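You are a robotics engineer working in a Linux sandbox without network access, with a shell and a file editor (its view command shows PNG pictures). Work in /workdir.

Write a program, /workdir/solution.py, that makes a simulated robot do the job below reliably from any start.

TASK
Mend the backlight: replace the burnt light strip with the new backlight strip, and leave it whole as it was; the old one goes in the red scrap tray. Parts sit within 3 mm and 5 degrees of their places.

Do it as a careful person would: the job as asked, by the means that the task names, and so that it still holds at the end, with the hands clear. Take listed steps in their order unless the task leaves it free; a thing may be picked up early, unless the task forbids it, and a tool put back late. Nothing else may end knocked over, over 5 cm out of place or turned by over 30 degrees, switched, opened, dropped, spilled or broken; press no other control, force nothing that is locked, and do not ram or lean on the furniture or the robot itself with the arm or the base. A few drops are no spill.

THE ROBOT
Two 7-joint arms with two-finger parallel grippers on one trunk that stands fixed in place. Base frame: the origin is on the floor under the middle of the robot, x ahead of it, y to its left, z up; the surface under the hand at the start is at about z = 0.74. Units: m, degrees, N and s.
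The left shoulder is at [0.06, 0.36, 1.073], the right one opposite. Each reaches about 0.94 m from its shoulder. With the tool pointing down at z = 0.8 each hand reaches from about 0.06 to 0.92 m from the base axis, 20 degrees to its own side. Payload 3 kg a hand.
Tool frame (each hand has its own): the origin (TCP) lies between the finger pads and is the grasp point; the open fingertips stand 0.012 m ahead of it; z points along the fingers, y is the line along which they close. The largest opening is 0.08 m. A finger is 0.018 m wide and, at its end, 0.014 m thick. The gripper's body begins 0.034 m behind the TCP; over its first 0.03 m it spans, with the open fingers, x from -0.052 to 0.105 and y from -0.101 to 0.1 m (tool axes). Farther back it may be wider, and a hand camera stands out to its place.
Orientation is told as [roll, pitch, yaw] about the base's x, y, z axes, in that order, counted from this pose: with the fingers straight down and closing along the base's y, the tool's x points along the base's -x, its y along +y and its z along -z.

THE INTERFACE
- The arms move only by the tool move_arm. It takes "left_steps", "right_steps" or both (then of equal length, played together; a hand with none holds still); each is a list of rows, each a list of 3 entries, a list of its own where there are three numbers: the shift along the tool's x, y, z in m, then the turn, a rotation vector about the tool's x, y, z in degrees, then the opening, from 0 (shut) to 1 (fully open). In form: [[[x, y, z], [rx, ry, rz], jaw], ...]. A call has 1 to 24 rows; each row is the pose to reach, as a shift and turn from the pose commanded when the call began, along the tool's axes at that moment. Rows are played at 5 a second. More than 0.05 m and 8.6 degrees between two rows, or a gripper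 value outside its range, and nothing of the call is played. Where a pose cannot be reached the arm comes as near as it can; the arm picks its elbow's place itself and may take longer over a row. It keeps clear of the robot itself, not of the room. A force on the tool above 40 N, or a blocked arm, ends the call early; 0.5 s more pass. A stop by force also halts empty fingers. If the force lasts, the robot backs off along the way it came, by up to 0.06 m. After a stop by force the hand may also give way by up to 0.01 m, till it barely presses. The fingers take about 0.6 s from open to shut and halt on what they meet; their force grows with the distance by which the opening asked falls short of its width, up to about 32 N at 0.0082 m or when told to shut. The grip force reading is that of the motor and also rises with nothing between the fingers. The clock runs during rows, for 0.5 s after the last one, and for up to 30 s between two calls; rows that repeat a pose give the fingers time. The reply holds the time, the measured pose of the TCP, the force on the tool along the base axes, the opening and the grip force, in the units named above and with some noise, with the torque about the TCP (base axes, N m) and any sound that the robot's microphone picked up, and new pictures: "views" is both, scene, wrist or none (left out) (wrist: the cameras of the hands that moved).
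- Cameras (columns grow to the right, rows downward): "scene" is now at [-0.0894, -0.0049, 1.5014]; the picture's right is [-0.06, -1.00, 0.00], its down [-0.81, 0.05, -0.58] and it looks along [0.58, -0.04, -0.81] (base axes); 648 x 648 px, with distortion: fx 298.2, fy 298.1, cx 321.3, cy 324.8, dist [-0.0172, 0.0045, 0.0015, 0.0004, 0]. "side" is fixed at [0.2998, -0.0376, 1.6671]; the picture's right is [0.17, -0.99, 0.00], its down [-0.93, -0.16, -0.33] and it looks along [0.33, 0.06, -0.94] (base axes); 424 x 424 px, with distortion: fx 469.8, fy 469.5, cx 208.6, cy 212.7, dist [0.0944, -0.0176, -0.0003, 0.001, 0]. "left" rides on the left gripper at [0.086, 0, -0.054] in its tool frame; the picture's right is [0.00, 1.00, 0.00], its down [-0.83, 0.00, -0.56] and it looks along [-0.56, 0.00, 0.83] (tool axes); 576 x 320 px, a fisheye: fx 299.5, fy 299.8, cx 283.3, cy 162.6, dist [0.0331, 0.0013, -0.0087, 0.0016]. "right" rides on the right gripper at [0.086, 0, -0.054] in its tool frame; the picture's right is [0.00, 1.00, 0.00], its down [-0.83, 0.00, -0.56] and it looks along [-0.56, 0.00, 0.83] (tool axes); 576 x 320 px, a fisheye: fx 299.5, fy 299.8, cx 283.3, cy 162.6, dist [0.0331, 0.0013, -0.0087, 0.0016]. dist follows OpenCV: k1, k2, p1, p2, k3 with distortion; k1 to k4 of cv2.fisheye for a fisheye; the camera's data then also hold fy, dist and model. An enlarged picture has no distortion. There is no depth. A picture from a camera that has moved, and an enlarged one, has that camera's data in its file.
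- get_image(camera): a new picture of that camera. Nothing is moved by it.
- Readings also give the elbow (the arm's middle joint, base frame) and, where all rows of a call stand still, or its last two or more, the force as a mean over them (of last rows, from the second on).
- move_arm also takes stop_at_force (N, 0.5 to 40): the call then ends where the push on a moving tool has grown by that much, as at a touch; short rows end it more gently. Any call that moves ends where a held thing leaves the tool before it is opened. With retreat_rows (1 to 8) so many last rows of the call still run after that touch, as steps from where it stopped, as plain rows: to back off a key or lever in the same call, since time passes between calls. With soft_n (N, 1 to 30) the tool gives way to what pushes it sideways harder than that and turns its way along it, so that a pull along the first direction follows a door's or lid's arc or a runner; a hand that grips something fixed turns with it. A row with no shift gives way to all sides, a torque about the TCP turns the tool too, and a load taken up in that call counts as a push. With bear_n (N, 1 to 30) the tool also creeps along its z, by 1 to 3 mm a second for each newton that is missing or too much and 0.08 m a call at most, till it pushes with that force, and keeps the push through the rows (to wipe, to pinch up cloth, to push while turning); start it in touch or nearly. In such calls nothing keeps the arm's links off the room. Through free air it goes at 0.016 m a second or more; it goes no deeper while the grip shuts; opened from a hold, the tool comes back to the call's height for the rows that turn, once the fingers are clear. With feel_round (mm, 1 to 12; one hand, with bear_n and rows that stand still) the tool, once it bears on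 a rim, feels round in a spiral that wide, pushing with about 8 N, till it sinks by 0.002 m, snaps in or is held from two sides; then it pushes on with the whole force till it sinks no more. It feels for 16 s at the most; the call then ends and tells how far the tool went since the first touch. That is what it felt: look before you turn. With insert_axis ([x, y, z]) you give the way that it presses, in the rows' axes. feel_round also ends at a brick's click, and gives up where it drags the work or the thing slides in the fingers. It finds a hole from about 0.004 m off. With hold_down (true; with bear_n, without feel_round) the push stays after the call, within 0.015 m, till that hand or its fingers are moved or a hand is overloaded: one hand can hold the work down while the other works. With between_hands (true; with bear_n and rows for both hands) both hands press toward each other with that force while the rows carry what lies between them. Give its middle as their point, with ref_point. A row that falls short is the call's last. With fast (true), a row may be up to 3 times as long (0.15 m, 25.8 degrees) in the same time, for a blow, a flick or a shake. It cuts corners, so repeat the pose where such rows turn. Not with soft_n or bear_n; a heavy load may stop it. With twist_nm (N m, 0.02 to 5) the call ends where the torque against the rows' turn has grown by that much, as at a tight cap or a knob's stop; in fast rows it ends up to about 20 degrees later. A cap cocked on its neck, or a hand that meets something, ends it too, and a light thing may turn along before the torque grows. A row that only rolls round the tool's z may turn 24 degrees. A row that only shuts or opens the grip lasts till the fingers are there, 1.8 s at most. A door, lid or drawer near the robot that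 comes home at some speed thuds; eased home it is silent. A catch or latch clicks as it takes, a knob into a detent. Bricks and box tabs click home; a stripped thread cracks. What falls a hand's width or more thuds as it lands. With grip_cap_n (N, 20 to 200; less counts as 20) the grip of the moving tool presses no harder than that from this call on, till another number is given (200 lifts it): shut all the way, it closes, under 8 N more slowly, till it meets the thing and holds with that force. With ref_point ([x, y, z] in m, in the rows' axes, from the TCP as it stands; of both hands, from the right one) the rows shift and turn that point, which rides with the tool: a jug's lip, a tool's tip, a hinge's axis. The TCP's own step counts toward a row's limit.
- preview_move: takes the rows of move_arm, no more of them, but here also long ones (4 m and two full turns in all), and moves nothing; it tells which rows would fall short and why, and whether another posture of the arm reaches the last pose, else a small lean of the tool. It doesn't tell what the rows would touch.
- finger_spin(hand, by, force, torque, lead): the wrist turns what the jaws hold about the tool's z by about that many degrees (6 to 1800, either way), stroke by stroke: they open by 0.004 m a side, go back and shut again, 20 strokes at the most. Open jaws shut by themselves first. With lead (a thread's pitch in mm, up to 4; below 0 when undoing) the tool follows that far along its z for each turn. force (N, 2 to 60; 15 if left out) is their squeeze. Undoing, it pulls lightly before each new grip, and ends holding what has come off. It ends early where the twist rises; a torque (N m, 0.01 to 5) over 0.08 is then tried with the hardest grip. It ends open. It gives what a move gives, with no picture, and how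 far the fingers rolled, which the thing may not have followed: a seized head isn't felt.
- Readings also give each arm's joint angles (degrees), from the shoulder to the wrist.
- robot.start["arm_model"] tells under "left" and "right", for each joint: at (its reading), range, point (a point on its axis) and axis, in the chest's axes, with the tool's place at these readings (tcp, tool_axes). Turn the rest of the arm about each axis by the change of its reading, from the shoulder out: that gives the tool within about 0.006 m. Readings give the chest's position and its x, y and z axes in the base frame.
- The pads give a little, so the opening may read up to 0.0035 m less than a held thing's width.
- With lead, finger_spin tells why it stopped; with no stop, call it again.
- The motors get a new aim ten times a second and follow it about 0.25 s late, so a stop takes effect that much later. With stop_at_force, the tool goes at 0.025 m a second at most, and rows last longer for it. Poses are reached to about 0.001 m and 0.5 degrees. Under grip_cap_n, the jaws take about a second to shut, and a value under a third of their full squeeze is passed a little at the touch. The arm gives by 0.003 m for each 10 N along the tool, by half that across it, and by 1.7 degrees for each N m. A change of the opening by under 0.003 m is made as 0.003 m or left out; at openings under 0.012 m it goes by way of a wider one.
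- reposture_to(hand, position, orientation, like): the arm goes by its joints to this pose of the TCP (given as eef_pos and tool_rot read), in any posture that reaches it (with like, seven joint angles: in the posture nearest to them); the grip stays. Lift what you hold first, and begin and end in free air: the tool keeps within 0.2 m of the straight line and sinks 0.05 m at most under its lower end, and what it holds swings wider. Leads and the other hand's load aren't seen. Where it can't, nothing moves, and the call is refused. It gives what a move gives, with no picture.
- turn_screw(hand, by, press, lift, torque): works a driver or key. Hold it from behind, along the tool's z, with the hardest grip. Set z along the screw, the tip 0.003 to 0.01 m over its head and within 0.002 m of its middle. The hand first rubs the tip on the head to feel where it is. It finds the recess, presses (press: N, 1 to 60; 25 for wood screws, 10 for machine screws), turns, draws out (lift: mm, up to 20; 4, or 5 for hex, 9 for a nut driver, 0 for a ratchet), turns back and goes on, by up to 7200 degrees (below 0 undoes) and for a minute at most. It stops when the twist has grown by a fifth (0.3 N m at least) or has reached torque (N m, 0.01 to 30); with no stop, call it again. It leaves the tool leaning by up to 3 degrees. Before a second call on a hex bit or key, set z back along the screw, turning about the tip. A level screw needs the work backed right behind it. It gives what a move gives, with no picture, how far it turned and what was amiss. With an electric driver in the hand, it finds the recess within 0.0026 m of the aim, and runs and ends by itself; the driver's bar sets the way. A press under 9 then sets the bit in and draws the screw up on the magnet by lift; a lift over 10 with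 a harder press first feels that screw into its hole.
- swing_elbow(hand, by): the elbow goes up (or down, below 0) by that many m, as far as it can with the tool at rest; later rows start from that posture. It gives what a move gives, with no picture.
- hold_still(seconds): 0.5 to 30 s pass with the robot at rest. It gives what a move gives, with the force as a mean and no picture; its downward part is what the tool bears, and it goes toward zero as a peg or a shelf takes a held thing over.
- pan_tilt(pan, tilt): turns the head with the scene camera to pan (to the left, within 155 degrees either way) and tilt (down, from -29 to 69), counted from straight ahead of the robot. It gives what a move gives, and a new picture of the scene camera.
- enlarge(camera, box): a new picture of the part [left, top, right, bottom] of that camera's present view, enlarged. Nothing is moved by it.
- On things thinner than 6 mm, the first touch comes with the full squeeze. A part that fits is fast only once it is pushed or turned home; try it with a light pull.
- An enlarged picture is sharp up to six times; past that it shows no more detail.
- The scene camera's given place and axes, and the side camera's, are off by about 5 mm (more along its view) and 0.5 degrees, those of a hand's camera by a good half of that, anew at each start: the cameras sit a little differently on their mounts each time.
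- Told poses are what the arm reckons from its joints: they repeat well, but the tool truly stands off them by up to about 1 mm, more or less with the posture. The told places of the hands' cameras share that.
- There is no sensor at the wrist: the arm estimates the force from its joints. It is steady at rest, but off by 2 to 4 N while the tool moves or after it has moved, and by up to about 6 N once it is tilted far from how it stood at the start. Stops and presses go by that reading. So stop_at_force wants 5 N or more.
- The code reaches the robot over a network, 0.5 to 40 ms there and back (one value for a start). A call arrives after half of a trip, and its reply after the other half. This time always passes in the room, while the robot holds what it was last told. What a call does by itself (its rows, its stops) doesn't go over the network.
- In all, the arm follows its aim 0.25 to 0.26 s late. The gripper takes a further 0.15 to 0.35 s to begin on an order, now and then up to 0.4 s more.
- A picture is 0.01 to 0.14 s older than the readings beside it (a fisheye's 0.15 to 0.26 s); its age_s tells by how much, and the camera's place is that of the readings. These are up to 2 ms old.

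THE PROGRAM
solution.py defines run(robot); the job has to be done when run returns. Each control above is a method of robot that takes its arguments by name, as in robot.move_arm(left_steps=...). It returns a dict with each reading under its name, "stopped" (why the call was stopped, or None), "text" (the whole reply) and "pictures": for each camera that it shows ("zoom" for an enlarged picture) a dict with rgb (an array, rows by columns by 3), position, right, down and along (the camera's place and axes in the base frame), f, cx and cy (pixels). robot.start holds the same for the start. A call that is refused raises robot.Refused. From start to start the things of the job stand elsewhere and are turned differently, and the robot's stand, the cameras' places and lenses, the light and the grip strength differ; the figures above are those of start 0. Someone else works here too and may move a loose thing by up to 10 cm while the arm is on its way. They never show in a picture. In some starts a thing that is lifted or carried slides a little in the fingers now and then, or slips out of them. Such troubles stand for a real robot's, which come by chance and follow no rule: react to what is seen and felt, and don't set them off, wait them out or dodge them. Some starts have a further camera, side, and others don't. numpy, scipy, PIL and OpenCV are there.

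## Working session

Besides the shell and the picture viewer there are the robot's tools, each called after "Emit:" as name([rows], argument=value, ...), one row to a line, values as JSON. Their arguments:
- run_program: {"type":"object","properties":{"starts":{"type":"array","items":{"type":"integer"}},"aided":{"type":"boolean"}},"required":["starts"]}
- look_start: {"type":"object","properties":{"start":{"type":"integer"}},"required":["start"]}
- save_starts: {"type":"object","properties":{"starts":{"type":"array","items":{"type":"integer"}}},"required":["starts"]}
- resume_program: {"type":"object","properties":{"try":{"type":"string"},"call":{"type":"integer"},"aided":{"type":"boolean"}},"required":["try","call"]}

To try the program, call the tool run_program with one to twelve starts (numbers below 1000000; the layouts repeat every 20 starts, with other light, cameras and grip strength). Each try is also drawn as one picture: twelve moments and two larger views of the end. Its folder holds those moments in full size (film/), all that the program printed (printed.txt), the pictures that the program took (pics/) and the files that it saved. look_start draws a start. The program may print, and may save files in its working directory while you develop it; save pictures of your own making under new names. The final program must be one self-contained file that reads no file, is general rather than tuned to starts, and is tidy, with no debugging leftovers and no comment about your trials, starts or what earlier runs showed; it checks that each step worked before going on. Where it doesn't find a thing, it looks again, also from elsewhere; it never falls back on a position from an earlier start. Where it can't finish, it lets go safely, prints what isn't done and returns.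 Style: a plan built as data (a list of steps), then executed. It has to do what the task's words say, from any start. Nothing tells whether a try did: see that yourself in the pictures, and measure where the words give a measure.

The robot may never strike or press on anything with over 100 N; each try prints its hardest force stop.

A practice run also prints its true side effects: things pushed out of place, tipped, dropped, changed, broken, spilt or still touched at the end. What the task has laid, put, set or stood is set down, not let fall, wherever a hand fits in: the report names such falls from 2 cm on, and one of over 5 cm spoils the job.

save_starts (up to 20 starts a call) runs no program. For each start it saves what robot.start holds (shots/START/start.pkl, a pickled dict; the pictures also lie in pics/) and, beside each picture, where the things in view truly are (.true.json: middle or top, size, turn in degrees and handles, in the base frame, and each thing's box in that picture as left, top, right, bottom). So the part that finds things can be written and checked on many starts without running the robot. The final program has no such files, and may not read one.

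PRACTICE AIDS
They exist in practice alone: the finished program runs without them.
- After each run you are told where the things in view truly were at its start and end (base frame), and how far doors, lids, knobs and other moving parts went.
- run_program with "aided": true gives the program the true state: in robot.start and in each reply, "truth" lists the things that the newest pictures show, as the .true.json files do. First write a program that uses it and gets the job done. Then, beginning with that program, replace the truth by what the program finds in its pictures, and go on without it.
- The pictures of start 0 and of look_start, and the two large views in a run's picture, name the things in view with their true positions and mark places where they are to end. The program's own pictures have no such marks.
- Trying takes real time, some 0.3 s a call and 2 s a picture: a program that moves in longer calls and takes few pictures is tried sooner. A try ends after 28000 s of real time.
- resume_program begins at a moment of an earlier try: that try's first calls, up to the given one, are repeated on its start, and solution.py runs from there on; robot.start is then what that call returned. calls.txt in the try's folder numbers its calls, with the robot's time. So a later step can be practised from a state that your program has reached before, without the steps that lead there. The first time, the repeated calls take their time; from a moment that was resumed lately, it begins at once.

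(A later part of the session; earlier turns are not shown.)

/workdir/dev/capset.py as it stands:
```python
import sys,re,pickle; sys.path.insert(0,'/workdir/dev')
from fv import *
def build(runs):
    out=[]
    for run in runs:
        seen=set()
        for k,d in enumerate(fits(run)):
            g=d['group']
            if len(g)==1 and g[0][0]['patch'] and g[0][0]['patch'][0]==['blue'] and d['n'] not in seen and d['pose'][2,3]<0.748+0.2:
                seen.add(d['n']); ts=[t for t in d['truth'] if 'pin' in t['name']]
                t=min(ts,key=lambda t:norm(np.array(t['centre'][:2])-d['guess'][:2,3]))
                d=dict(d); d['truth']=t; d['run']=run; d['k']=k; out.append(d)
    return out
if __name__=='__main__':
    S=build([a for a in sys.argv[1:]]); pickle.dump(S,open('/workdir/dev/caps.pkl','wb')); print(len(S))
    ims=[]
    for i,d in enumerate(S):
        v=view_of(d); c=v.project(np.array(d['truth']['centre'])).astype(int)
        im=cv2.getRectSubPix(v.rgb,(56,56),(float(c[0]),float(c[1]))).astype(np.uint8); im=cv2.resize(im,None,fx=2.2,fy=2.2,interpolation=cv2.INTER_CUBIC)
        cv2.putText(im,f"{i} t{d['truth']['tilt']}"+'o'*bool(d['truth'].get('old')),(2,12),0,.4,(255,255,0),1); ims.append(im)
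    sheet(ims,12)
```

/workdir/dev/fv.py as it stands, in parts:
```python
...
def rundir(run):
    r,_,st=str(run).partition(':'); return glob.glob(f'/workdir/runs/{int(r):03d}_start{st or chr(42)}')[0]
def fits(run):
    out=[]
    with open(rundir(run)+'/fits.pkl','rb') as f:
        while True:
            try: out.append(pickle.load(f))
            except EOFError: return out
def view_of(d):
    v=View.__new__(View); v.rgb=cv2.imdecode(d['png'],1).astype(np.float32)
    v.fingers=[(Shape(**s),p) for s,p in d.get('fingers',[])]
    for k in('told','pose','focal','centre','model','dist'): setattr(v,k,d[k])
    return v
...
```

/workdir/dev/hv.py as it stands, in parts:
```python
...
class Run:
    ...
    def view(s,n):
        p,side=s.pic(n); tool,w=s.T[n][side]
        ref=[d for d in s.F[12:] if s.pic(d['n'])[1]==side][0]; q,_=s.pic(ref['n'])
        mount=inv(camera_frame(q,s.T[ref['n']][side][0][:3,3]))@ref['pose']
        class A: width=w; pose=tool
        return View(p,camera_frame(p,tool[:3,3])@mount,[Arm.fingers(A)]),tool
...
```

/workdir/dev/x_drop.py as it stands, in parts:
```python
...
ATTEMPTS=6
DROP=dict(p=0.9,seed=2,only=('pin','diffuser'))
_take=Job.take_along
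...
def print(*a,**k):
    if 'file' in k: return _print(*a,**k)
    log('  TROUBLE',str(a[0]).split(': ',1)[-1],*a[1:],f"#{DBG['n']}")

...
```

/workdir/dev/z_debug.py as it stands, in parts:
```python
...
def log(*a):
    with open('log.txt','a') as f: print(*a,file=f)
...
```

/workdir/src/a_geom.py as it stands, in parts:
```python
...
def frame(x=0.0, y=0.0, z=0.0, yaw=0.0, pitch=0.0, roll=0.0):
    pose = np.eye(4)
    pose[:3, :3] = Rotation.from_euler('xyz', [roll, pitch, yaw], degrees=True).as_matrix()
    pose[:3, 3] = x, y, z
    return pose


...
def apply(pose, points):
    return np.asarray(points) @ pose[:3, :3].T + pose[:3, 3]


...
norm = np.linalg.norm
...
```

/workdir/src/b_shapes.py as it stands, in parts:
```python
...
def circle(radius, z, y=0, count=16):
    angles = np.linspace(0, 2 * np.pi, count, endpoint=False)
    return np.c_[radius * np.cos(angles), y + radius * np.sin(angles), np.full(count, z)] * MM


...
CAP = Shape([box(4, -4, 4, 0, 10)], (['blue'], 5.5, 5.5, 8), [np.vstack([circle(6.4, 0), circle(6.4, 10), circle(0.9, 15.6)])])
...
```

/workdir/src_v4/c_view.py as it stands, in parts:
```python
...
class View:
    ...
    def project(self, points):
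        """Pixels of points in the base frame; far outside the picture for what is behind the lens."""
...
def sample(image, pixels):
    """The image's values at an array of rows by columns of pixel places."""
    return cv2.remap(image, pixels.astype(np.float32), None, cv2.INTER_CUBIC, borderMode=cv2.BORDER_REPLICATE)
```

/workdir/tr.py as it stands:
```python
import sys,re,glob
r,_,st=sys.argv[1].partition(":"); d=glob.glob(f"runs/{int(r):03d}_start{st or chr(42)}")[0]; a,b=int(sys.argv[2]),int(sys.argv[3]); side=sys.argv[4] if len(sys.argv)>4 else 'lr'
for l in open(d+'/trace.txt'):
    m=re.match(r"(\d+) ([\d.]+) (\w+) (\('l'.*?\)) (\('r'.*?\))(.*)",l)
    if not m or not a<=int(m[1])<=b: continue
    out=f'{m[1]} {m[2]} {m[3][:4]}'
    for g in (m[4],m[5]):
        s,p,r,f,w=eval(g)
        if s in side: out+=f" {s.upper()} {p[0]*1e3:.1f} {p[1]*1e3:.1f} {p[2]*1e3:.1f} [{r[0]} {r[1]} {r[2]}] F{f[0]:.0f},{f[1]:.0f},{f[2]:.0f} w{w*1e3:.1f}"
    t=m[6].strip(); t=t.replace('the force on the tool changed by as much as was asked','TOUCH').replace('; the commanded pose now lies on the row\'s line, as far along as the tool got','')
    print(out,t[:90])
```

```bash
cd /workdir && awk '/STAND UP #327/,/#432/' runs/031_start0/log.txt | cut -c1-140 | head -50; python tr.py 31:0 392 402 r | cut -c1-90;  python - <<'EOF'
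import sys; sys.path.insert(0,'dev')
from fv import *
for run in ('31:0','31:6'):
    last=None
    for d in fits(run):
        t=[t for t in d['truth'] if 'diffuser' in t['name'] and not t.get('old')]
        if t:
            c=(t[0]['centre'],t[0]['yaw'])
            if last is None or norm(np.subtract(c[0],last[0]))>0.004: print(run,d['n'],c); last=c
EOF
```

```text
  STAND UP #327
  hold #330 f97 [-0.0 -0.3 -0.2 | 0.00 0.00 0.00] T(-1,-1,5 yaw 20 tilt 2) w=11.8 ASKEW
  hold #333 f97 [-0.0 -0.3 -0.2 | 0.00 0.00 0.00] T(0,-1,5 yaw 20 tilt 1) w=11.8 ASKEW
  let go z=-1.1
  spot pin #354 p18 s=0.66 [2.0 -6.0 0.0 | 0.00 0.00 -0.00] T(3,2,-2 yaw -1 tilt 90)
  spot pin #354 p19 s=0.65 [-4.0 -4.0 0.0 | 0.00 0.00 -0.00] T(9,0,-17 yaw -1 tilt 90)
  spot pin #354 p20 s=0.63 [-10.0 -4.1 0.0 | 0.00 0.00 -0.00] T(15,0,-32 yaw -1 tilt 90)
  spot pin #354 p21 s=0.60 [-16.0 -4.1 0.0 | 0.00 0.00 -0.00] T(21,0,-47 yaw -1 tilt 90)
  part #354 f99 [1.5 0.3 -0.0 | -0.00 -0.00 0.00] s=0.70/20 T(2,2,-2 yaw -1 tilt 90) w=23.5
  GUESSES left support pin [([44, -336, 1], 0), ([44, -336, 1], 0)]
  TRUE left support pin [45, -334, -2] h 16 yaw -1.0 tilt 90 
  part #358 f100 [0.5 1.0 0.0 | 0.00 0.00 0.00] s=0.65/20 T(1,1,-2 yaw -1 tilt 90) w=23.5
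  part #358 f101 [0.5 1.0 0.0 | 0.00 0.00 0.00] s=0.65/20 T(1,1,-2 yaw -1 tilt 90) w=23.5
  LYING? #358 f102.. (-22, 42) yaw -0 s=1.00 T(1,-0,-2 yaw -1 tilt 90) -1.0
  TROUBLE the left support pin does not stay upright. #363
  STAND UP #365
  hold #368 f124 [-0.0 -0.3 0.5 | 0.00 0.00 0.00] T(0,0,-2 yaw 0 tilt 90) w=11.5 ASKEW
  hold #371 f124 [-0.0 -0.3 0.5 | 0.00 0.00 0.00] T(0,-0,-3 yaw 0 tilt 90) w=11.5 ASKEW
  let go z=0.6
  spot pin #392 p22 s=0.64 [6.1 -28.0 0.0 | 0.00 0.00 -0.00] T(2,2,-2 yaw 8 tilt 90)
  spot pin #392 p23 s=0.63 [0.1 -26.0 0.0 | 0.00 0.00 -0.00] T(8,0,-17 yaw 8 tilt 90)
  spot pin #392 p24 s=0.60 [-5.9 -24.0 0.0 | 0.00 0.00 -0.00] T(14,-2,-32 yaw 8 tilt 90)
  spot pin #392 p25 s=0.55 [-13.9 -24.0 0.0 | 0.00 0.00 -0.00] T(22,-2,-47 yaw 8 tilt 90)
  part #392 f126 [1.3 0.4 0.0 | -0.00 -0.00 0.00] s=0.80/20 T(1,2,-2 yaw 8 tilt 90) w=24.4
  GUESSES left support pin [([48, -359, 1], 0), ([48, -359, 1], 0)]
  TRUE left support pin [48, -357, -2] h 16 yaw 8.0 tilt 90 
  part #396 f127 [0.1 1.7 -0.1 | 0.00 0.00 -0.00] s=0.60/13 T(1,0,-2 yaw 8 tilt 90) w=24.4
  part #396 f128 [0.1 1.7 -0.1 | 0.00 0.00 -0.00] s=0.60/13 T(1,0,-2 yaw 8 tilt 90) w=24.4
  LYING? #396 f129.. (42, -22) yaw -88 s=1.00 T(-1,1,-2 yaw 6 tilt 90) 8.0
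  TROUBLE the left support pin is not between the fingers. #400
  spot pin #407 p26 s=0.58 [1.9 -2.1 0.0 | 0.00 0.00 -0.00] T(2,2,-2 yaw 7 tilt 90)
  spot pin #407 p27 s=0.55 [7.9 -2.2 0.0 | 0.00 0.00 -0.00] T(2,8,-17 yaw 7 tilt 90)
  spot pin #407 p28 s=0.51 [13.9 -2.4 0.0 | 0.00 0.00 -0.00] T(2,14,-32 yaw 7 tilt 90)
  spot pin #407 p29 s=0.48 [19.9 -2.6 0.0 | 0.00 0.00 -0.00] T(2,20,-47 yaw 7 tilt 90)
  part #407 f153 [0.0 0.4 0.0 | 0.00 -0.00 -0.00] s=0.95/20 T(1,2,-2 yaw 7 tilt 90) w=24.1
  GUESSES left support pin [([48, -360, 1], -88), ([48, -360, 1], -88)]
  TRUE left support pin [49, -358, -2] h 16 yaw 9.0 tilt 90 
  part #411 f154 [-0.4 -0.1 0.0 | 0.00 0.00 -0.00] s=0.35/20 T(1,1,-2 yaw 7 tilt 90) w=24.1
  part #411 f155 [-0.4 -0.1 0.0 | -0.00 0.00 -0.00] s=0.35/20 T(1,2,-2 yaw 7 tilt 90) w=24.1
  LYING? #411 f156.. (-22, 42) yaw -119 s=0.89 T(1,2,-2 yaw 38 tilt 90) 9.0
  TROUBLE the left support pin is not between the fingers. #415
  spot pin #423 p30 s=0.61 [1.0 -1.7 0.0 | 0.00 0.00 0.00] T(2,1,-2 yaw 41 tilt 90)
  spot pin #423 p31 s=0.62 [7.2 -0.6 0.0 | 0.00 0.00 0.00] T(4,7,-17 yaw 41 tilt 90)
  spot pin #423 p32 s=0.57 [13.4 0.6 0.0 | 0.00 0.00 0.00] T(6,13,-32 yaw 41 tilt 90)
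  spot pin #423 p33 s=0.54 [20.6 0.0 0.0 | 0.00 0.00 0.00] T(10,19,-47 yaw 41 tilt 90)
  part #423 f180 [-0.2 1.1 0.0 | 0.00 -0.00 0.00] s=0.80/20 T(1,2,-2 yaw 41 tilt 90) w=24.1
  GUESSES left support pin [([47, -361, 1], -119), ([47, -361, 1], -119)]
  TRUE left support pin [48, -359, -2] h 16 yaw 12.0 tilt 90 
  part #427 f181 [-0.4 0.8 0.0 | -0.00 0.00 -0.00] s=0.55/20 T(0,2,-2 yaw 41 tilt 90) w=24.1
  part #427 f182 [-0.4 0.8 0.0 | -0.00 0.00 -0.00] s=0.55/20 T(0,2,-2 yaw 41 tilt 90) w=24.1
392 569.2 get_ R 636.9 -470.9 1028.9 [0.0 0.0 -0.2] F-1,0,-2 w24.4 taken [0.2851, 0.4669, 
393 576.6 move R 693.8 -442.6 835.1 [0.0 -0.1 89.7] F0,0,-1 w24.4 [0.2851, 0.4669, 1.285] 
394 577.3 move R 693.3 -443.6 833.2 [0.0 -0.1 89.7] F-1,2,-1 w24.4 [0.284, 0.4669, 1.285] 
395 578.4 hold R 693.3 -443.3 833.3 [0.0 -0.1 89.7] F-1,2,-1 w24.4 [0.285, 0.467, 1.2851] 
396 578.4 get_ R 693.3 -443.3 833.3 [0.0 -0.1 89.7] F-1,2,-1 w24.4 taken [0.285, 0.467, 1.
397 582.4 move R 695.5 -498.3 813.3 [0.2 0.0 1.6] F-0,0,-2 w24.4 [0.284, 0.4671, 1.2849] [
398 583.1 move R 695.8 -497.7 785.7 [0.1 0.0 1.8] F-2,1,-0 w24.4 [0.284, 0.4671, 1.2849] [
399 584.6 move R 695.6 -498.2 763.3 [0.1 0.0 1.8] F-1,0,-1 w24.4 [0.284, 0.4671, 1.2849] [
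400 585.9 move R 695.5 -498.2 763.2 [0.1 0.0 1.8] F-2,0,-1 w15.1 [0.284, 0.4671, 1.2849] [
401 587.4 hold R 695.6 -498.2 763.3 [0.1 0.0 1.8] F-2,0,-1 w15.1 [0.284, 0.4671, 1.2849] [
402 588.4 move R 695.6 -498.2 763.3 [0.1 0.0 1.8] F-2,0,-1 w15.1 [0.284, 0.4671, 1.2849] [
31:0 21 ([0.647, -0.14, 0.782], -90.0)
31:0 251 ([0.685, -0.456, 0.755], -90.0)
31:0 459 ([0.822, -0.469, 0.753], -94.0)
31:6 21 ([0.497, -0.04, 0.782], -90.0)
31:6 247 ([0.514, -0.182, 0.796], -90.0)
31:6 279 ([0.538, -0.356, 0.755], -90.0)
31:6 451 ([0.512, -0.373, 0.755], -91.0)
```

```bash
cd /workdir && python tr.py 31:0 432 458 r | cut -c1-80 | grep -v -E "hold|get_"; python tr.py 31:6 436 450 r | cut -c1-80| grep -v -E "hold|get_"; grep -c . runs/031_start6/log.txt; grep -n "MOVED" runs/031_start[06]/log.txt
```

```text
432 637.0 move R 693.5 -499.2 783.0 [0.0 0.1 103.5] F-1,1,-1 w11.5 [0.2841, 0.46
433 638.7 move R 693.5 -499.0 836.9 [0.0 0.1 103.5] F-1,1,-1 w11.5 [0.2841, 0.46
436 640.8 move R 686.4 -471.4 837.0 [0.0 0.2 90.0] F-1,1,0 w11.5 [0.2841, 0.466,
439 643.2 move R 686.5 -471.0 807.3 [0.0 0.1 89.5] F0,1,-1 w11.5 [0.2841, 0.466,
440 645.4 move R 686.3 -470.6 771.9 [0.0 0.1 89.5] F-1,0,-2 w11.5 [0.2841, 0.466
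441 647.5 move R 685.9 -470.8 763.2 [0.0 0.1 89.5] F-1,2,-1 w11.5 stopped in row
442 648.8 move R 685.9 -470.8 763.2 [0.0 0.1 89.5] F-1,2,-1 w23.5 [0.2841, 0.466
443 649.7 move R 685.9 -471.0 793.2 [0.0 0.1 89.5] F-1,-0,0 w23.5 [0.2841, 0.466
444 651.5 move R 686.3 -471.9 795.2 [0.2 41.8 89.5] F-1,2,-0 w23.5 [0.2841, 0.46
445 652.6 move R 685.6 -471.4 773.4 [0.2 41.8 89.5] F1,2,-0 w23.5 [0.2841, 0.466
446 654.9 move R 686.3 -470.9 764.6 [0.1 41.8 89.5] F-1,2,1 w23.5 stopped in row
447 655.6 move R 686.1 -470.9 765.6 [0.1 41.8 89.5] F-2,1,0 w23.5 [0.2841, 0.466
448 656.9 move R 686.0 -470.9 765.6 [0.1 41.8 89.5] F-2,1,0 w11.5 [0.2841, 0.466
449 658.2 move R 685.9 -471.3 795.1 [0.1 41.8 89.5] F-1,4,-1 w11.5 [0.2841, 0.46
450 660.3 move R 685.6 -470.9 795.4 [-0.2 -21.9 89.5] F0,-0,-1 w11.5 [0.2841, 0.
451 661.5 move R 685.8 -470.9 773.4 [-0.1 -21.8 89.6] F-1,-2,-1 w11.5 [0.284, 0.
452 664.1 move R 700.0 -468.8 775.8 [-4.6 -22.7 90.5] F1,1,-1 w11.5 stopped in r
453 664.9 move R 701.3 -470.7 781.7 [-5.4 -22.4 90.5] F-1,1,-1 w11.5 [0.2841, 0.
454 666.2 move R 701.3 -470.7 781.9 [-5.4 -22.5 90.5] F-1,1,-1 w23.5 [0.284, 0.4
455 667.5 move R 698.6 -471.1 812.7 [-5.4 -22.4 90.5] F-0,-1,-1 w23.5 [0.284, 0.
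456 668.2 move R 696.2 -470.7 838.6 [-5.4 -22.4 90.5] F-1,0,-3 w23.5 [0.2839, 0.
457 671.1 move R 631.1 -471.7 1029.6 [0.4 -3.1 -1.6] F-0,0,-1 w23.5 [0.2839, 0.4
437 633.1 move R 399.8 -269.9 812.2 [-0.2 -0.2 90.3] F-0,-0,-2 w24.1 [0.1467, 0.
438 634.0 move R 399.9 -271.0 783.6 [-0.2 0.0 90.2] F-0,-1,-1 w24.1 [0.1471, 0.5
439 635.5 move R 399.8 -270.0 762.4 [-0.2 0.0 90.2] F-1,-2,-0 w24.1 [0.1468, 0.5
440 636.8 move R 399.8 -270.0 762.4 [-0.2 0.0 90.2] F-1,-2,-0 w11.9 [0.1468, 0.5
441 638.4 move R 400.0 -270.8 811.9 [-0.2 0.0 90.2] F-1,0,-4 w11.9 [0.1468, 0.55
444 641.0 move R 440.3 -185.8 811.6 [0.0 0.1 90.1] F-0,-1,-1 w20.1 [0.147, 0.551
445 642.4 move R 440.4 -185.6 811.6 [0.0 0.1 90.1] F-0,0,-2 w0.0 [0.1469, 0.552,
447 644.8 move R 440.4 -185.6 811.6 [0.0 0.1 90.1] F-0,-0,-1 w0.0 [0.1469, 0.552
448 645.8 move R 440.6 -185.8 834.1 [0.0 0.1 90.1] F-2,1,-4 w0.0 [0.1469, 0.552,
449 648.7 move R 389.4 -186.8 1029.3 [0.3 -0.2 -0.4] F-0,2,-2 w0.0 [0.1469, 0.55
315
```

```bash
cd /workdir && grep -E "^45[23] " runs/031_start0/trace.txt | sed 's/.*(.r.//' | cut -c1-420; cat > dev/t31.py <<'EOF'
import sys,re; sys.path.insert(0,'/workdir/dev')
from fv import *
for run in sys.argv[1:]:
    L=open(rundir(run)+'/log.txt').read(); steps=[(int(n),s) for s,n in re.findall(r'== (.*?) #(\d+)',L)]
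    step=lambda n:[s for k,s in steps if k<n][-1]
    last={}
    for d in fits(run):
        for name in ('diffuser','long rim','short rim','support pin','new back','red scrap'):
            ts=[t for t in d['truth'] if name in t['name'] and not t.get('old') and t['foot_top_z'][0]<(0.759 if 'new' in name else 0.752)]
            for t in ts:
                c=np.array(t['centre'][:2]); known=last.setdefault(name,[])
                m=[e for e in known if norm(e[0]-c)<0.006]
                if m: m[0][1]=d['n']
                else:
                    near=[e for e in known if norm(e[0]-c)<0.105 and e[1]<d['n'] and not any(norm(np.array(u['centre'][:2])-e[0])<0.006 for u in ts)]
                    for e in near[:1]: print(run,name,np.round((c-e[0])*1e3),'last seen',e[1],step(e[1]),'| new',d['n'],step(d['n']))
                    known.append([c,d['n']])
EOF
python dev/t31.py 29:23 29:24 29:29 29:30 25:8 25:16 31:6 | cut -c1-150 | head -30
```

```text
, [0.7, -0.4688, 0.7758], [-4.6, -22.7, 90.5], [1.4, 1.4, -0.6], 0.0115) stopped in row 8 (right hand): the force on the tool changed by as much as was asked; the commanded pose now lies on the row's line, as far along as the tool got [0.285, 0.4659, 1.2849] [0.276, -0.575, 1.19]
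, [0.7013, -0.4707, 0.7817], [-5.4, -22.4, 90.5], [-0.9, 0.7, -1.2], 0.0115)  [0.2841, 0.4659, 1.2852] [0.2752, -0.575, 1.192]
29:23 support pin [35. 39.] last seen 425 put_in left support pin | new 429 put_in left support pin
29:24 short rim [-1. 31.] last seen 255 set_aside left support pin | new 297 set_aside right support pin
29:29 short rim [25. 16.] last seen 251 set_aside left support pin | new 291 set_aside right support pin
29:29 short rim [10. 15.] last seen 251 set_aside left support pin | new 560 put_in left rim bar
29:29 short rim [ 3. 15.] last seen 251 set_aside left support pin | new 576 put_in left rim bar
29:30 short rim [70. 18.] last seen 532 put_in right rim bar | new 536 put_in right rim bar
25:8 support pin [  1. -91.] last seen 398 put_in right support pin | new 402 put_in right support pin
25:16 short rim [26. 15.] last seen 254 set_aside left support pin | new 296 set_aside right support pin
31:6 support pin [-4. -6.] last seen 359 set_aside right support pin | new 384 scrap burnt strip
31:6 diffuser [-26. -17.] last seen 436 put_in right support pin | new 451 put_in right support pin
31:6 support pin [-32.  39.] last seen 359 set_aside right support pin | new 451 put_in right support pin
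31:6 support pin [ 0. -6.] last seen 591 put_in right support pin | new 606 put_in left support pin
31:6 support pin [-6.  7.] last seen 591 put_in right support pin | new 670 put_in left support pin
31:6 support pin [  3. -18.] last seen 591 put_in right support pin | new 670 put_in left support pin
```

```bash
cd /workdir
cat > dev/t32.py <<'EOF'
import sys,pickle; sys.path.insert(0,'/workdir/dev')
from fv import *
WAYS=circle(1000,0,count=48)[:,:2].T
def blue_patch(view, point):
    """The outline and the holes of the blue patch nearest to a point, as pixels."""
    window = view.project(point) + np.moveaxis(np.mgrid[-44:44:0.5, -44:44:0.5], 0, -1)[..., ::-1]
    blueness = cv2.GaussianBlur(np.log(np.maximum(sample(view.rgb, window), 0) + 8) @ [-1, -1, 2], (0, 0), 1.5)
    ground, top = np.percentile(blueness, (50, 97))
    labels = cv2.connectedComponents(np.uint8(blueness > max((ground + top) / 2, top - 0.27)))[1]
    patches = [window[labels == label] for label in range(1, labels.max() + 1)]
    patches=[p for p in patches if len(p)>800]
    return min(patches,key=lambda p:norm(p.mean(0)-view.project(point))),top-ground
def traits(pixels):
    terms=np.fft.rfft(np.max(pixels@WAYS,0))/48
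    return terms[0].real,2*np.array([terms[1].real,-terms[1].imag]),terms[2:9]/terms[0].real
H=CAP.hulls[0]-(0,0,0.0078)
if __name__=='__main__':
  S=pickle.load(open('/workdir/dev/caps.pkl','rb'))
  for i,d in enumerate(S):
    v=view_of(d); t=d['truth']; g=d['guess'][:3,3]+(0,0,0.007)
    px,con=blue_patch(v,g); size,mid,form=traits(px)
    res=[]
    c=least_squares(lambda c:np.r_[(r:=traits(v.project(H+c)))[0]-size,r[1]-mid],g,x_scale=1e-3).x
    for tilt in (0,90,132):
        best=min((norm(traits(v.project(apply(frame(*c,yaw,0,-tilt),H)))[2]-form),yaw) for yaw in (range(0,360,6) if tilt else [0]))
        res.append(best)
    top=norm(traits(v.project(H[16:]+c))[2]-form)
    print(i,t['tilt'],int(t['yaw']),f'con {con:.2f} top {top:.3f}',' '.join(f'{e:.3f}@{y}' for e,y in res),np.round((c-t['centre'])*1e3).astype(int))
EOF
python dev/t32.py
```

```text
0 5 -90 con 0.77 top 0.036 0.023@0 0.047@6 0.034@12 [ 0 -2 -6]
1 5 -90 con 0.74 top 0.013 0.022@0 0.064@168 0.040@348 [ -1   3 -11]
2 90 -1 con 0.69 top 0.070 0.060@0 0.010@0 0.044@0 [-1 -4 11]
3 90 8 con 0.69 top 0.072 0.061@0 0.012@6 0.045@6 [ 0 -4 12]
4 90 9 con 0.69 top 0.071 0.093@0 0.014@6 0.049@0 [-4 -1 14]
5 90 12 con 0.69 top 0.073 0.087@0 0.008@12 0.038@6 [-3  0 15]
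6 90 36 con 0.59 top 0.074 0.076@0 0.009@216 0.031@222 [-2 -4 22]
7 90 -6 con 0.60 top 0.075 0.049@0 0.008@174 0.023@174 [-1 -3 22]
8 133 -133 con 0.73 top 0.048 0.062@0 0.046@258 0.025@240 [-2  3 17]
9 133 -133 con 0.71 top 0.053 0.050@0 0.055@240 0.020@240 [-5  1 13]
10 90 94 con 0.74 top 0.084 0.069@0 0.017@96 0.035@96 [-3  1 16]
11 90 94 con 0.73 top 0.084 0.085@0 0.018@96 0.041@102 [-2  1 16]
12 90 94 con 0.73 top 0.082 0.084@0 0.016@96 0.038@102 [-1  1 15]
13 90 94 con 0.73 top 0.082 0.083@0 0.016@96 0.039@102 [-1  1 16]
14 0 -51 con 0.57 top 0.033 0.007@0 0.051@180 0.029@0 [ 0 -1  4]
15 0 -51 con 0.58 top 0.029 0.009@0 0.052@180 0.032@0 [0 0 4]
16 0 137 con 0.60 top 0.019 0.027@0 0.060@192 0.044@36 [-1 -1  8]
17 0 -133 con 0.57 top 0.034 0.006@0 0.049@180 0.027@0 [0 0 4]
18 0 -133 con 0.57 top 0.034 0.009@0 0.050@180 0.031@0 [0 0 4]
19 0 -133 con 0.57 top 0.037 0.010@0 0.048@180 0.031@0 [ 0 -1  5]
20 0 -133 con 0.57 top 0.033 0.006@0 0.052@180 0.029@354 [ 0 -1  4]
21 90 -175 con 0.69 top 0.071 0.059@0 0.006@6 0.044@6 [ 0 -4 11]
22 90 -175 con 0.69 top 0.068 0.086@0 0.010@6 0.050@354 [-2 -1 12]
23 0 -90 con 0.61 top 0.026 0.011@0 0.054@0 0.032@180 [0 1 4]
24 0 -90 con 0.60 top 0.029 0.009@0 0.052@354 0.033@180 [0 1 3]
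25 0 -90 con 0.59 top 0.030 0.010@0 0.052@180 0.032@0 [-1 -1  5]
26 90 -169 con 0.69 top 0.072 0.060@0 0.009@12 0.043@6 [ 0 -4 11]
27 90 113 con 0.70 top 0.072 0.095@0 0.009@114 0.043@102 [ 1 -2 15]
28 90 111 con 0.70 top 0.072 0.096@0 0.014@108 0.044@102 [ 1 -2 14]
29 90 111 con 0.68 top 0.080 0.053@0 0.013@108 0.024@114 [-2  0 16]
30 90 111 con 0.69 top 0.078 0.052@0 0.012@114 0.024@114 [-2  0 16]
31 0 -90 con 0.56 top 0.051 0.041@0 0.055@6 0.038@192 [  2  -4 -10]
32 0 -90 con 0.70 top 0.014 0.017@0 0.065@144 0.038@348 [  1   2 -11]
33 0 -89 con 0.59 top 0.030 0.010@0 0.051@354 0.033@174 [1 1 5]
34 0 -89 con 0.59 top 0.034 0.007@0 0.049@174 0.028@354 [-1 -1  4]
35 0 -90 con 0.57 top 0.030 0.009@0 0.052@180 0.030@0 [-1 -1  3]
36 7 -87 con 0.71 top 0.044 0.021@0 0.043@198 0.033@12 [ 0  1 -4]
37 90 178 con 0.68 top 0.072 0.058@0 0.010@0 0.044@0 [ 0 -3 11]
38 90 -179 con 0.69 top 0.070 0.058@0 0.007@0 0.044@0 [ 0 -4 11]
39 0 -113 con 0.68 top 0.027 0.016@0 0.054@180 0.036@0 [ 0  3 -7]
40 0 -113 con 0.58 top 0.034 0.010@0 0.048@180 0.031@0 [0 0 3]
41 0 -124 con 0.58 top 0.037 0.009@0 0.048@192 0.029@6 [ 0 -1  3]
42 90 -180 con 0.69 top 0.071 0.058@0 0.005@0 0.043@0 [-1 -4 11]
43 132 70 con 0.67 top 0.057 0.035@0 0.046@12 0.008@12 [ 0 -4 12]
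44 90 0 con 0.68 top 0.082 0.053@0 0.008@180 0.026@180 [ 0 -1 15]
45 0 -68 con 0.68 top 0.028 0.015@0 0.052@180 0.036@0 [ 0  2 -7]
46 0 -73 con 0.58 top 0.026 0.011@0 0.053@354 0.034@174 [1 1 6]
47 0 -90 con 0.59 top 0.026 0.009@0 0.054@186 0.034@0 [ 0 -1  3]
48 90 10 con 0.68 top 0.068 0.061@0 0.012@12 0.044@6 [ 0 -3 12]
49 0 -51 con 0.68 top 0.020 0.012@0 0.058@180 0.037@6 [ 0  1 -6]
50 0 -52 con 0.59 top 0.026 0.009@0 0.054@180 0.036@0 [0 0 4]
51 0 -90 con 0.60 top 0.036 0.010@0 0.047@6 0.029@186 [-1  0  4]
52 0 -90 con 0.59 top 0.031 0.020@0 0.052@6 0.039@192 [-1  0  3]
53 0 0 con 0.60 top 0.032 0.009@0 0.050@6 0.030@186 [-1  0  3]
54 0 0 con 0.60 top 0.022 0.010@0 0.056@186 0.036@6 [-1  0  2]
55 0 -1 con 0.60 top 0.033 0.013@0 0.049@6 0.034@186 [-1  0  4]
56 0 -89 con 0.59 top 0.027 0.008@0 0.056@354 0.031@180 [1 1 6]
57 1 -90 con 0.74 top 0.038 0.013@0 0.048@192 0.032@6 [-2  1 -8]
58 5 -89 con 0.76 top 0.025 0.022@0 0.053@18 0.037@24 [ 0 -2 -8]
59 5 -89 con 0.74 top 0.022 0.027@0 0.057@138 0.036@324 [  0   4 -10]
60 132 121 con 0.68 top 0.058 0.035@0 0.048@0 0.008@0 [ 0 -2 13]
61 90 74 con 0.67 top 0.068 0.093@0 0.012@252 0.045@264 [-1 -1 13]
62 90 180 con 0.68 top 0.072 0.062@0 0.004@0 0.046@0 [ 1 -3 12]
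63 0 160 con 0.67 top 0.024 0.013@0 0.055@180 0.036@0 [ 0  4 -7]
64 0 -90 con 0.56 top 0.027 0.011@0 0.054@180 0.034@354 [-1 -1  6]
65 132 68 con 0.68 top 0.056 0.036@0 0.048@12 0.011@12 [ 0 -4 12]
66 90 4 con 0.68 top 0.078 0.051@0 0.013@186 0.025@186 [-1 -1 14]
67 0 -69 con 0.68 top 0.027 0.014@0 0.053@174 0.036@0 [ 0  2 -8]
68 0 -68 con 0.56 top 0.031 0.009@0 0.051@180 0.031@354 [-1 -1  4]
69 90 -118 con 0.71 top 0.072 0.094@0 0.013@240 0.044@252 [-2 -2 14]
70 3 -91 con 0.72 top 0.016 0.018@0 0.062@138 0.039@324 [  1   2 -11]
```

```bash
cd /workdir && ls && wc -l src/*.py && cat src/a_geom.py src/b_shapes.py
```

```text
dev
e1.py
e10.py
e11.py
e12.py
e13.py
e14.py
e2.py
e20.py
e3.py
e4.py
e5.py
e6.py
e7.py
e8.py
e9.py
lg.py
lg.sh
lib.py
lst.py
mk.sh
mkd.sh
pics
runs
sheet.py
shots
solution.py
src
src_v1
src_v2
src_v3
src_v4
start0
tr.py
v
   58 src/a_geom.py
  123 src/b_shapes.py
   56 src/c_view.py
  123 src/d_fit.py
   57 src/e_spot.py
  174 src/f_arm.py
  684 src/g_job.py
 1275 total
"""Mend the backlight: open it, swap the burnt light strip for the new one, close it again."""
import itertools
from contextlib import suppress
from dataclasses import dataclass, field, replace

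import cv2
import numpy as np
from scipy.optimize import least_squares, linprog
from scipy.spatial import ConvexHull
from scipy.spatial.transform import Rotation

MM = 0.001
DEG = np.pi / 180


# ---------------------------------------------------------------- poses (4 x 4 matrices)

def frame(x=0.0, y=0.0, z=0.0, yaw=0.0, pitch=0.0, roll=0.0):
    pose = np.eye(4)
    pose[:3, :3] = Rotation.from_euler('xyz', [roll, pitch, yaw], degrees=True).as_matrix()
    pose[:3, 3] = x, y, z
    return pose


def nudge(step):
    """The pose of a shift (m) and a rotation vector (rad), six numbers in all."""
    pose = np.eye(4)
    pose[:3, :3] = Rotation.from_rotvec(step[3:]).as_matrix()
    pose[:3, 3] = step[:3]
    return pose


def gap(a, b):
    """The shift and rotation vector that lead from pose a to pose b, in a's axes."""
    rel = np.linalg.inv(a) @ b
    return np.r_[rel[:3, 3], Rotation.from_matrix(rel[:3, :3]).as_rotvec()]


def apply(pose, points):
    return np.asarray(points) @ pose[:3, :3].T + pose[:3, 3]


def raised(pose, height):
    return frame(z=height) @ pose


def yaw_of(pose):
    return np.degrees(np.arctan2(pose[1, 0], pose[0, 0]))


def level(pose, z=None):
    """The pose without its tilt, and at another height if one is given."""
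    return frame(pose[0, 3], pose[1, 3], pose[2, 3] if z is None else z, yaw_of(pose))


inv = np.linalg.inv
norm = np.linalg.norm
DOWN = frame(pitch=180)                     # the tool with its fingers straight down


# ---------------------------------------------------------------- shapes
# Each shape has its origin under its middle and its length along y. Sizes are given in mm.

def box(half_x, y0, y1, z0, z1, x=0):
    """The low and the high corner of a box."""
    return np.array([(x - half_x, y0, z0), (x + half_x, y1, z1)]) * MM


def corners(block):
    return np.array(list(itertools.product(*block.T)))


def circle(radius, z, y=0, count=16):
    angles = np.linspace(0, 2 * np.pi, count, endpoint=False)
    return np.c_[radius * np.cos(angles), y + radius * np.sin(angles), np.full(count, z)] * MM


def walls(half_x, half_y, thick, top, notch=0):
    """Four walls, less a notch to either side of the long ones' middle."""
    return ([box(thick / 2, *span, 0, top, side * (half_x - thick / 2))
             for side in (-1, 1) for span in ((-half_y, -notch), (notch, half_y))]
            + [box(half_x, y, y + thick, 0, top) for y in (-half_y, half_y - thick)])


def ring(half_x, half_y, z, notch=0):
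    """The sides of a rectangle, anticlockwise, less a notch to either side of each one's middle."""
    sides = []
    for quarter, (across, along) in enumerate([(half_x, half_y), (half_y, half_x)] * 2):
        for a, b in ((-along, -notch), (notch, along)):
            sides.append(apply(frame(yaw=90 * quarter), np.array([(across, a, z), (across, b, z)]) * MM))
    return sides


@dataclass
class Shape:
    """boxes hide what is behind them. patch tells how the shape shows from afar: its colours, and the half width,
    half length and height of a rectangle that has them. hulls are convex pieces that show by their outline;
    rims are edges that are brighter on their left than on their right; voids are lines with no such edge.
    A side seen at a slope under gloss mirrors what is round it, and so counts as background."""
    boxes: list
    patch: tuple = None
    hulls: list = field(default_factory=list)
    rims: list = field(default_factory=list)
    voids: list = field(default_factory=list)
    gloss: float = 0.0

    @property
    def feet(self):
        """Points, 2.5 mm apart at most, that cover the ground under the shape."""
        xs, ys = (np.linspace(-half, half, int(half / 1.25) + 2) for half in self.patch[1:3])
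        return np.stack(np.meshgrid(xs, ys, 0), -1).reshape(-1, 3) * MM

    def outline(self, eye):
        segments = []
        for hull in map(ConvexHull, self.hulls):
            facing = hull.equations @ [*eye, 1] > self.gloss * eye[2]
            for face, corner in np.argwhere(facing[:, None] & ~facing[hull.neighbors]):
                segments.append(hull.points[np.delete(hull.simplices[face], corner)])
        return segments

    def hides(self, eye, points):
        """Which of the points the shape hides from the eye; all in the shape's own axes."""
        rays = np.where(np.abs(points - eye) < 1e-9, 1e-9, points - eye)
        inner = np.array(self.boxes) + np.array([[0.05 * MM], [-0.05 * MM]])
        cuts = (inner[None] - eye) / rays[:, None, None]
        enter, leave = cuts.min(2).max(2), cuts.max(2).min(2)
        return ((enter < leave) & (enter < 1) & (leave > 0)).any(1)


def relief(points, things, floor):
    """The height of the top of what stands at each point: one of things, a list of (shape, pose), or the floor."""
    heights = np.full(len(points), floor)
    for shape, pose in things:
        local, boxes = apply(inv(pose), points)[:, None, :2], np.array(shape.boxes)
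        over = ((local >= boxes[:, 0, :2]) & (local <= boxes[:, 1, :2])).all(2)
        heights = np.maximum(heights, np.max(over * (boxes[:, 1, 2] + pose[2, 3]), 1))
    return heights


def settle(shape, pose, things, floor):
    """The pose in which a shape comes to rest on things or on the floor; it may slope the ways in which it is long."""
    ground = relief(apply(level(pose), shape.feet), things, floor)
    limits = [(-0.36, 0.36) if half > 20 else (0, 0) for half in shape.patch[1:3]] + [(0, None)]
    across, along, height = linprog([0, 0, 1], -(shape.feet + (0, 0, 1)), -ground, bounds=limits).x
    return level(pose, height) @ frame(pitch=-np.arctan(across) / DEG, roll=np.arctan(along) / DEG)


def bar_shape(length):
    block = box(5.9, -length / 2, length / 2, 0, 11.9)
    return Shape([block], (['black', 'slate'], 6, length / 2, 9), [corners(block)], gloss=0.3)


def toppled_cap(way):
    """A support pin on its side, with its tip toward +y or -y."""
    pose = frame(0, -7.8 * MM * way, 6.4 * MM, roll=-90 * way)
    return Shape([box(6.4, -7.8, 7.8, 0, 12.8)], (['blue'], 6.4, 7.8, 8), [apply(pose, CAP.hulls[0])])


def disc(radius, z, y):
    return np.vstack([circle(radius * 1.04, z, y, 8), [(0, y * MM, (z + 0.01) * MM)]])


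LENSES = (-104, -52, 0, 52, 104)
PINS = (78, -26)
ROWS = (-55, 0, 55)

PAN = Shape([box(95, -155, 155, 0, 4)] + walls(95, 155, 3, 27) + walls(95, 155, 3, 41, 20)
            + [box(7, -132, 132, 0, 9, x) for x in ROWS],
            (['white'], 84, 144, 33), rims=ring(95, 155, 41, 26), voids=ring(98.7, 158.7, 41, 26))
OPEN_PAN = replace(PAN, patch=(['white', 'grey'], 96, 156, 38))
LEDGE = Shape([box(95, -155, 155, 0, 27)])          # what bears the diffuser
DIFFUSER = Shape([box(91.5, -151.5, 151.5, 0, 2)] + walls(91.5, 151.5, 4, 14), (['white', 'grey'], 91.5, 151.5, 8),
                 rims=ring(91.5, 151.5, 14) + ring(87.4, 147.4, 2.1))
TRAY = Shape([box(42.5, -152.5, 152.5, 0, 4)] + walls(42.5, 152.5, 2, 22), (['red'], 43, 153, 13),
             [corners(box(42, -152, 152, 4, 22))])
LONG_BAR, SHORT_BAR = bar_shape(280), bar_shape(160)
CAP = Shape([box(4, -4, 4, 0, 10)], (['blue'], 5.5, 5.5, 8), [np.vstack([circle(6.4, 0), circle(6.4, 10), circle(0.9, 15.6)])])
STRIP = Shape([box(8.5, -132, 132, 0, 2), box(7, 118, 130, 0, 10)] + [box(6, y - 6, y + 6, 0, 6.5) for y in LENSES],
              (['white', 'tan'], 8.5, 132, 3),
              [corners(box(8.5, -132, 132, 0, 2))] + [disc(1.6, 6.9, y) for y in LENSES] + [disc(2.1, 2.05, y) for y in PINS])
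RESTS = Shape([box(15, y - 4, y + 4, -10, 0) for y in (-94, 0, 94)], (['tan'], 15, 98, 0))
```

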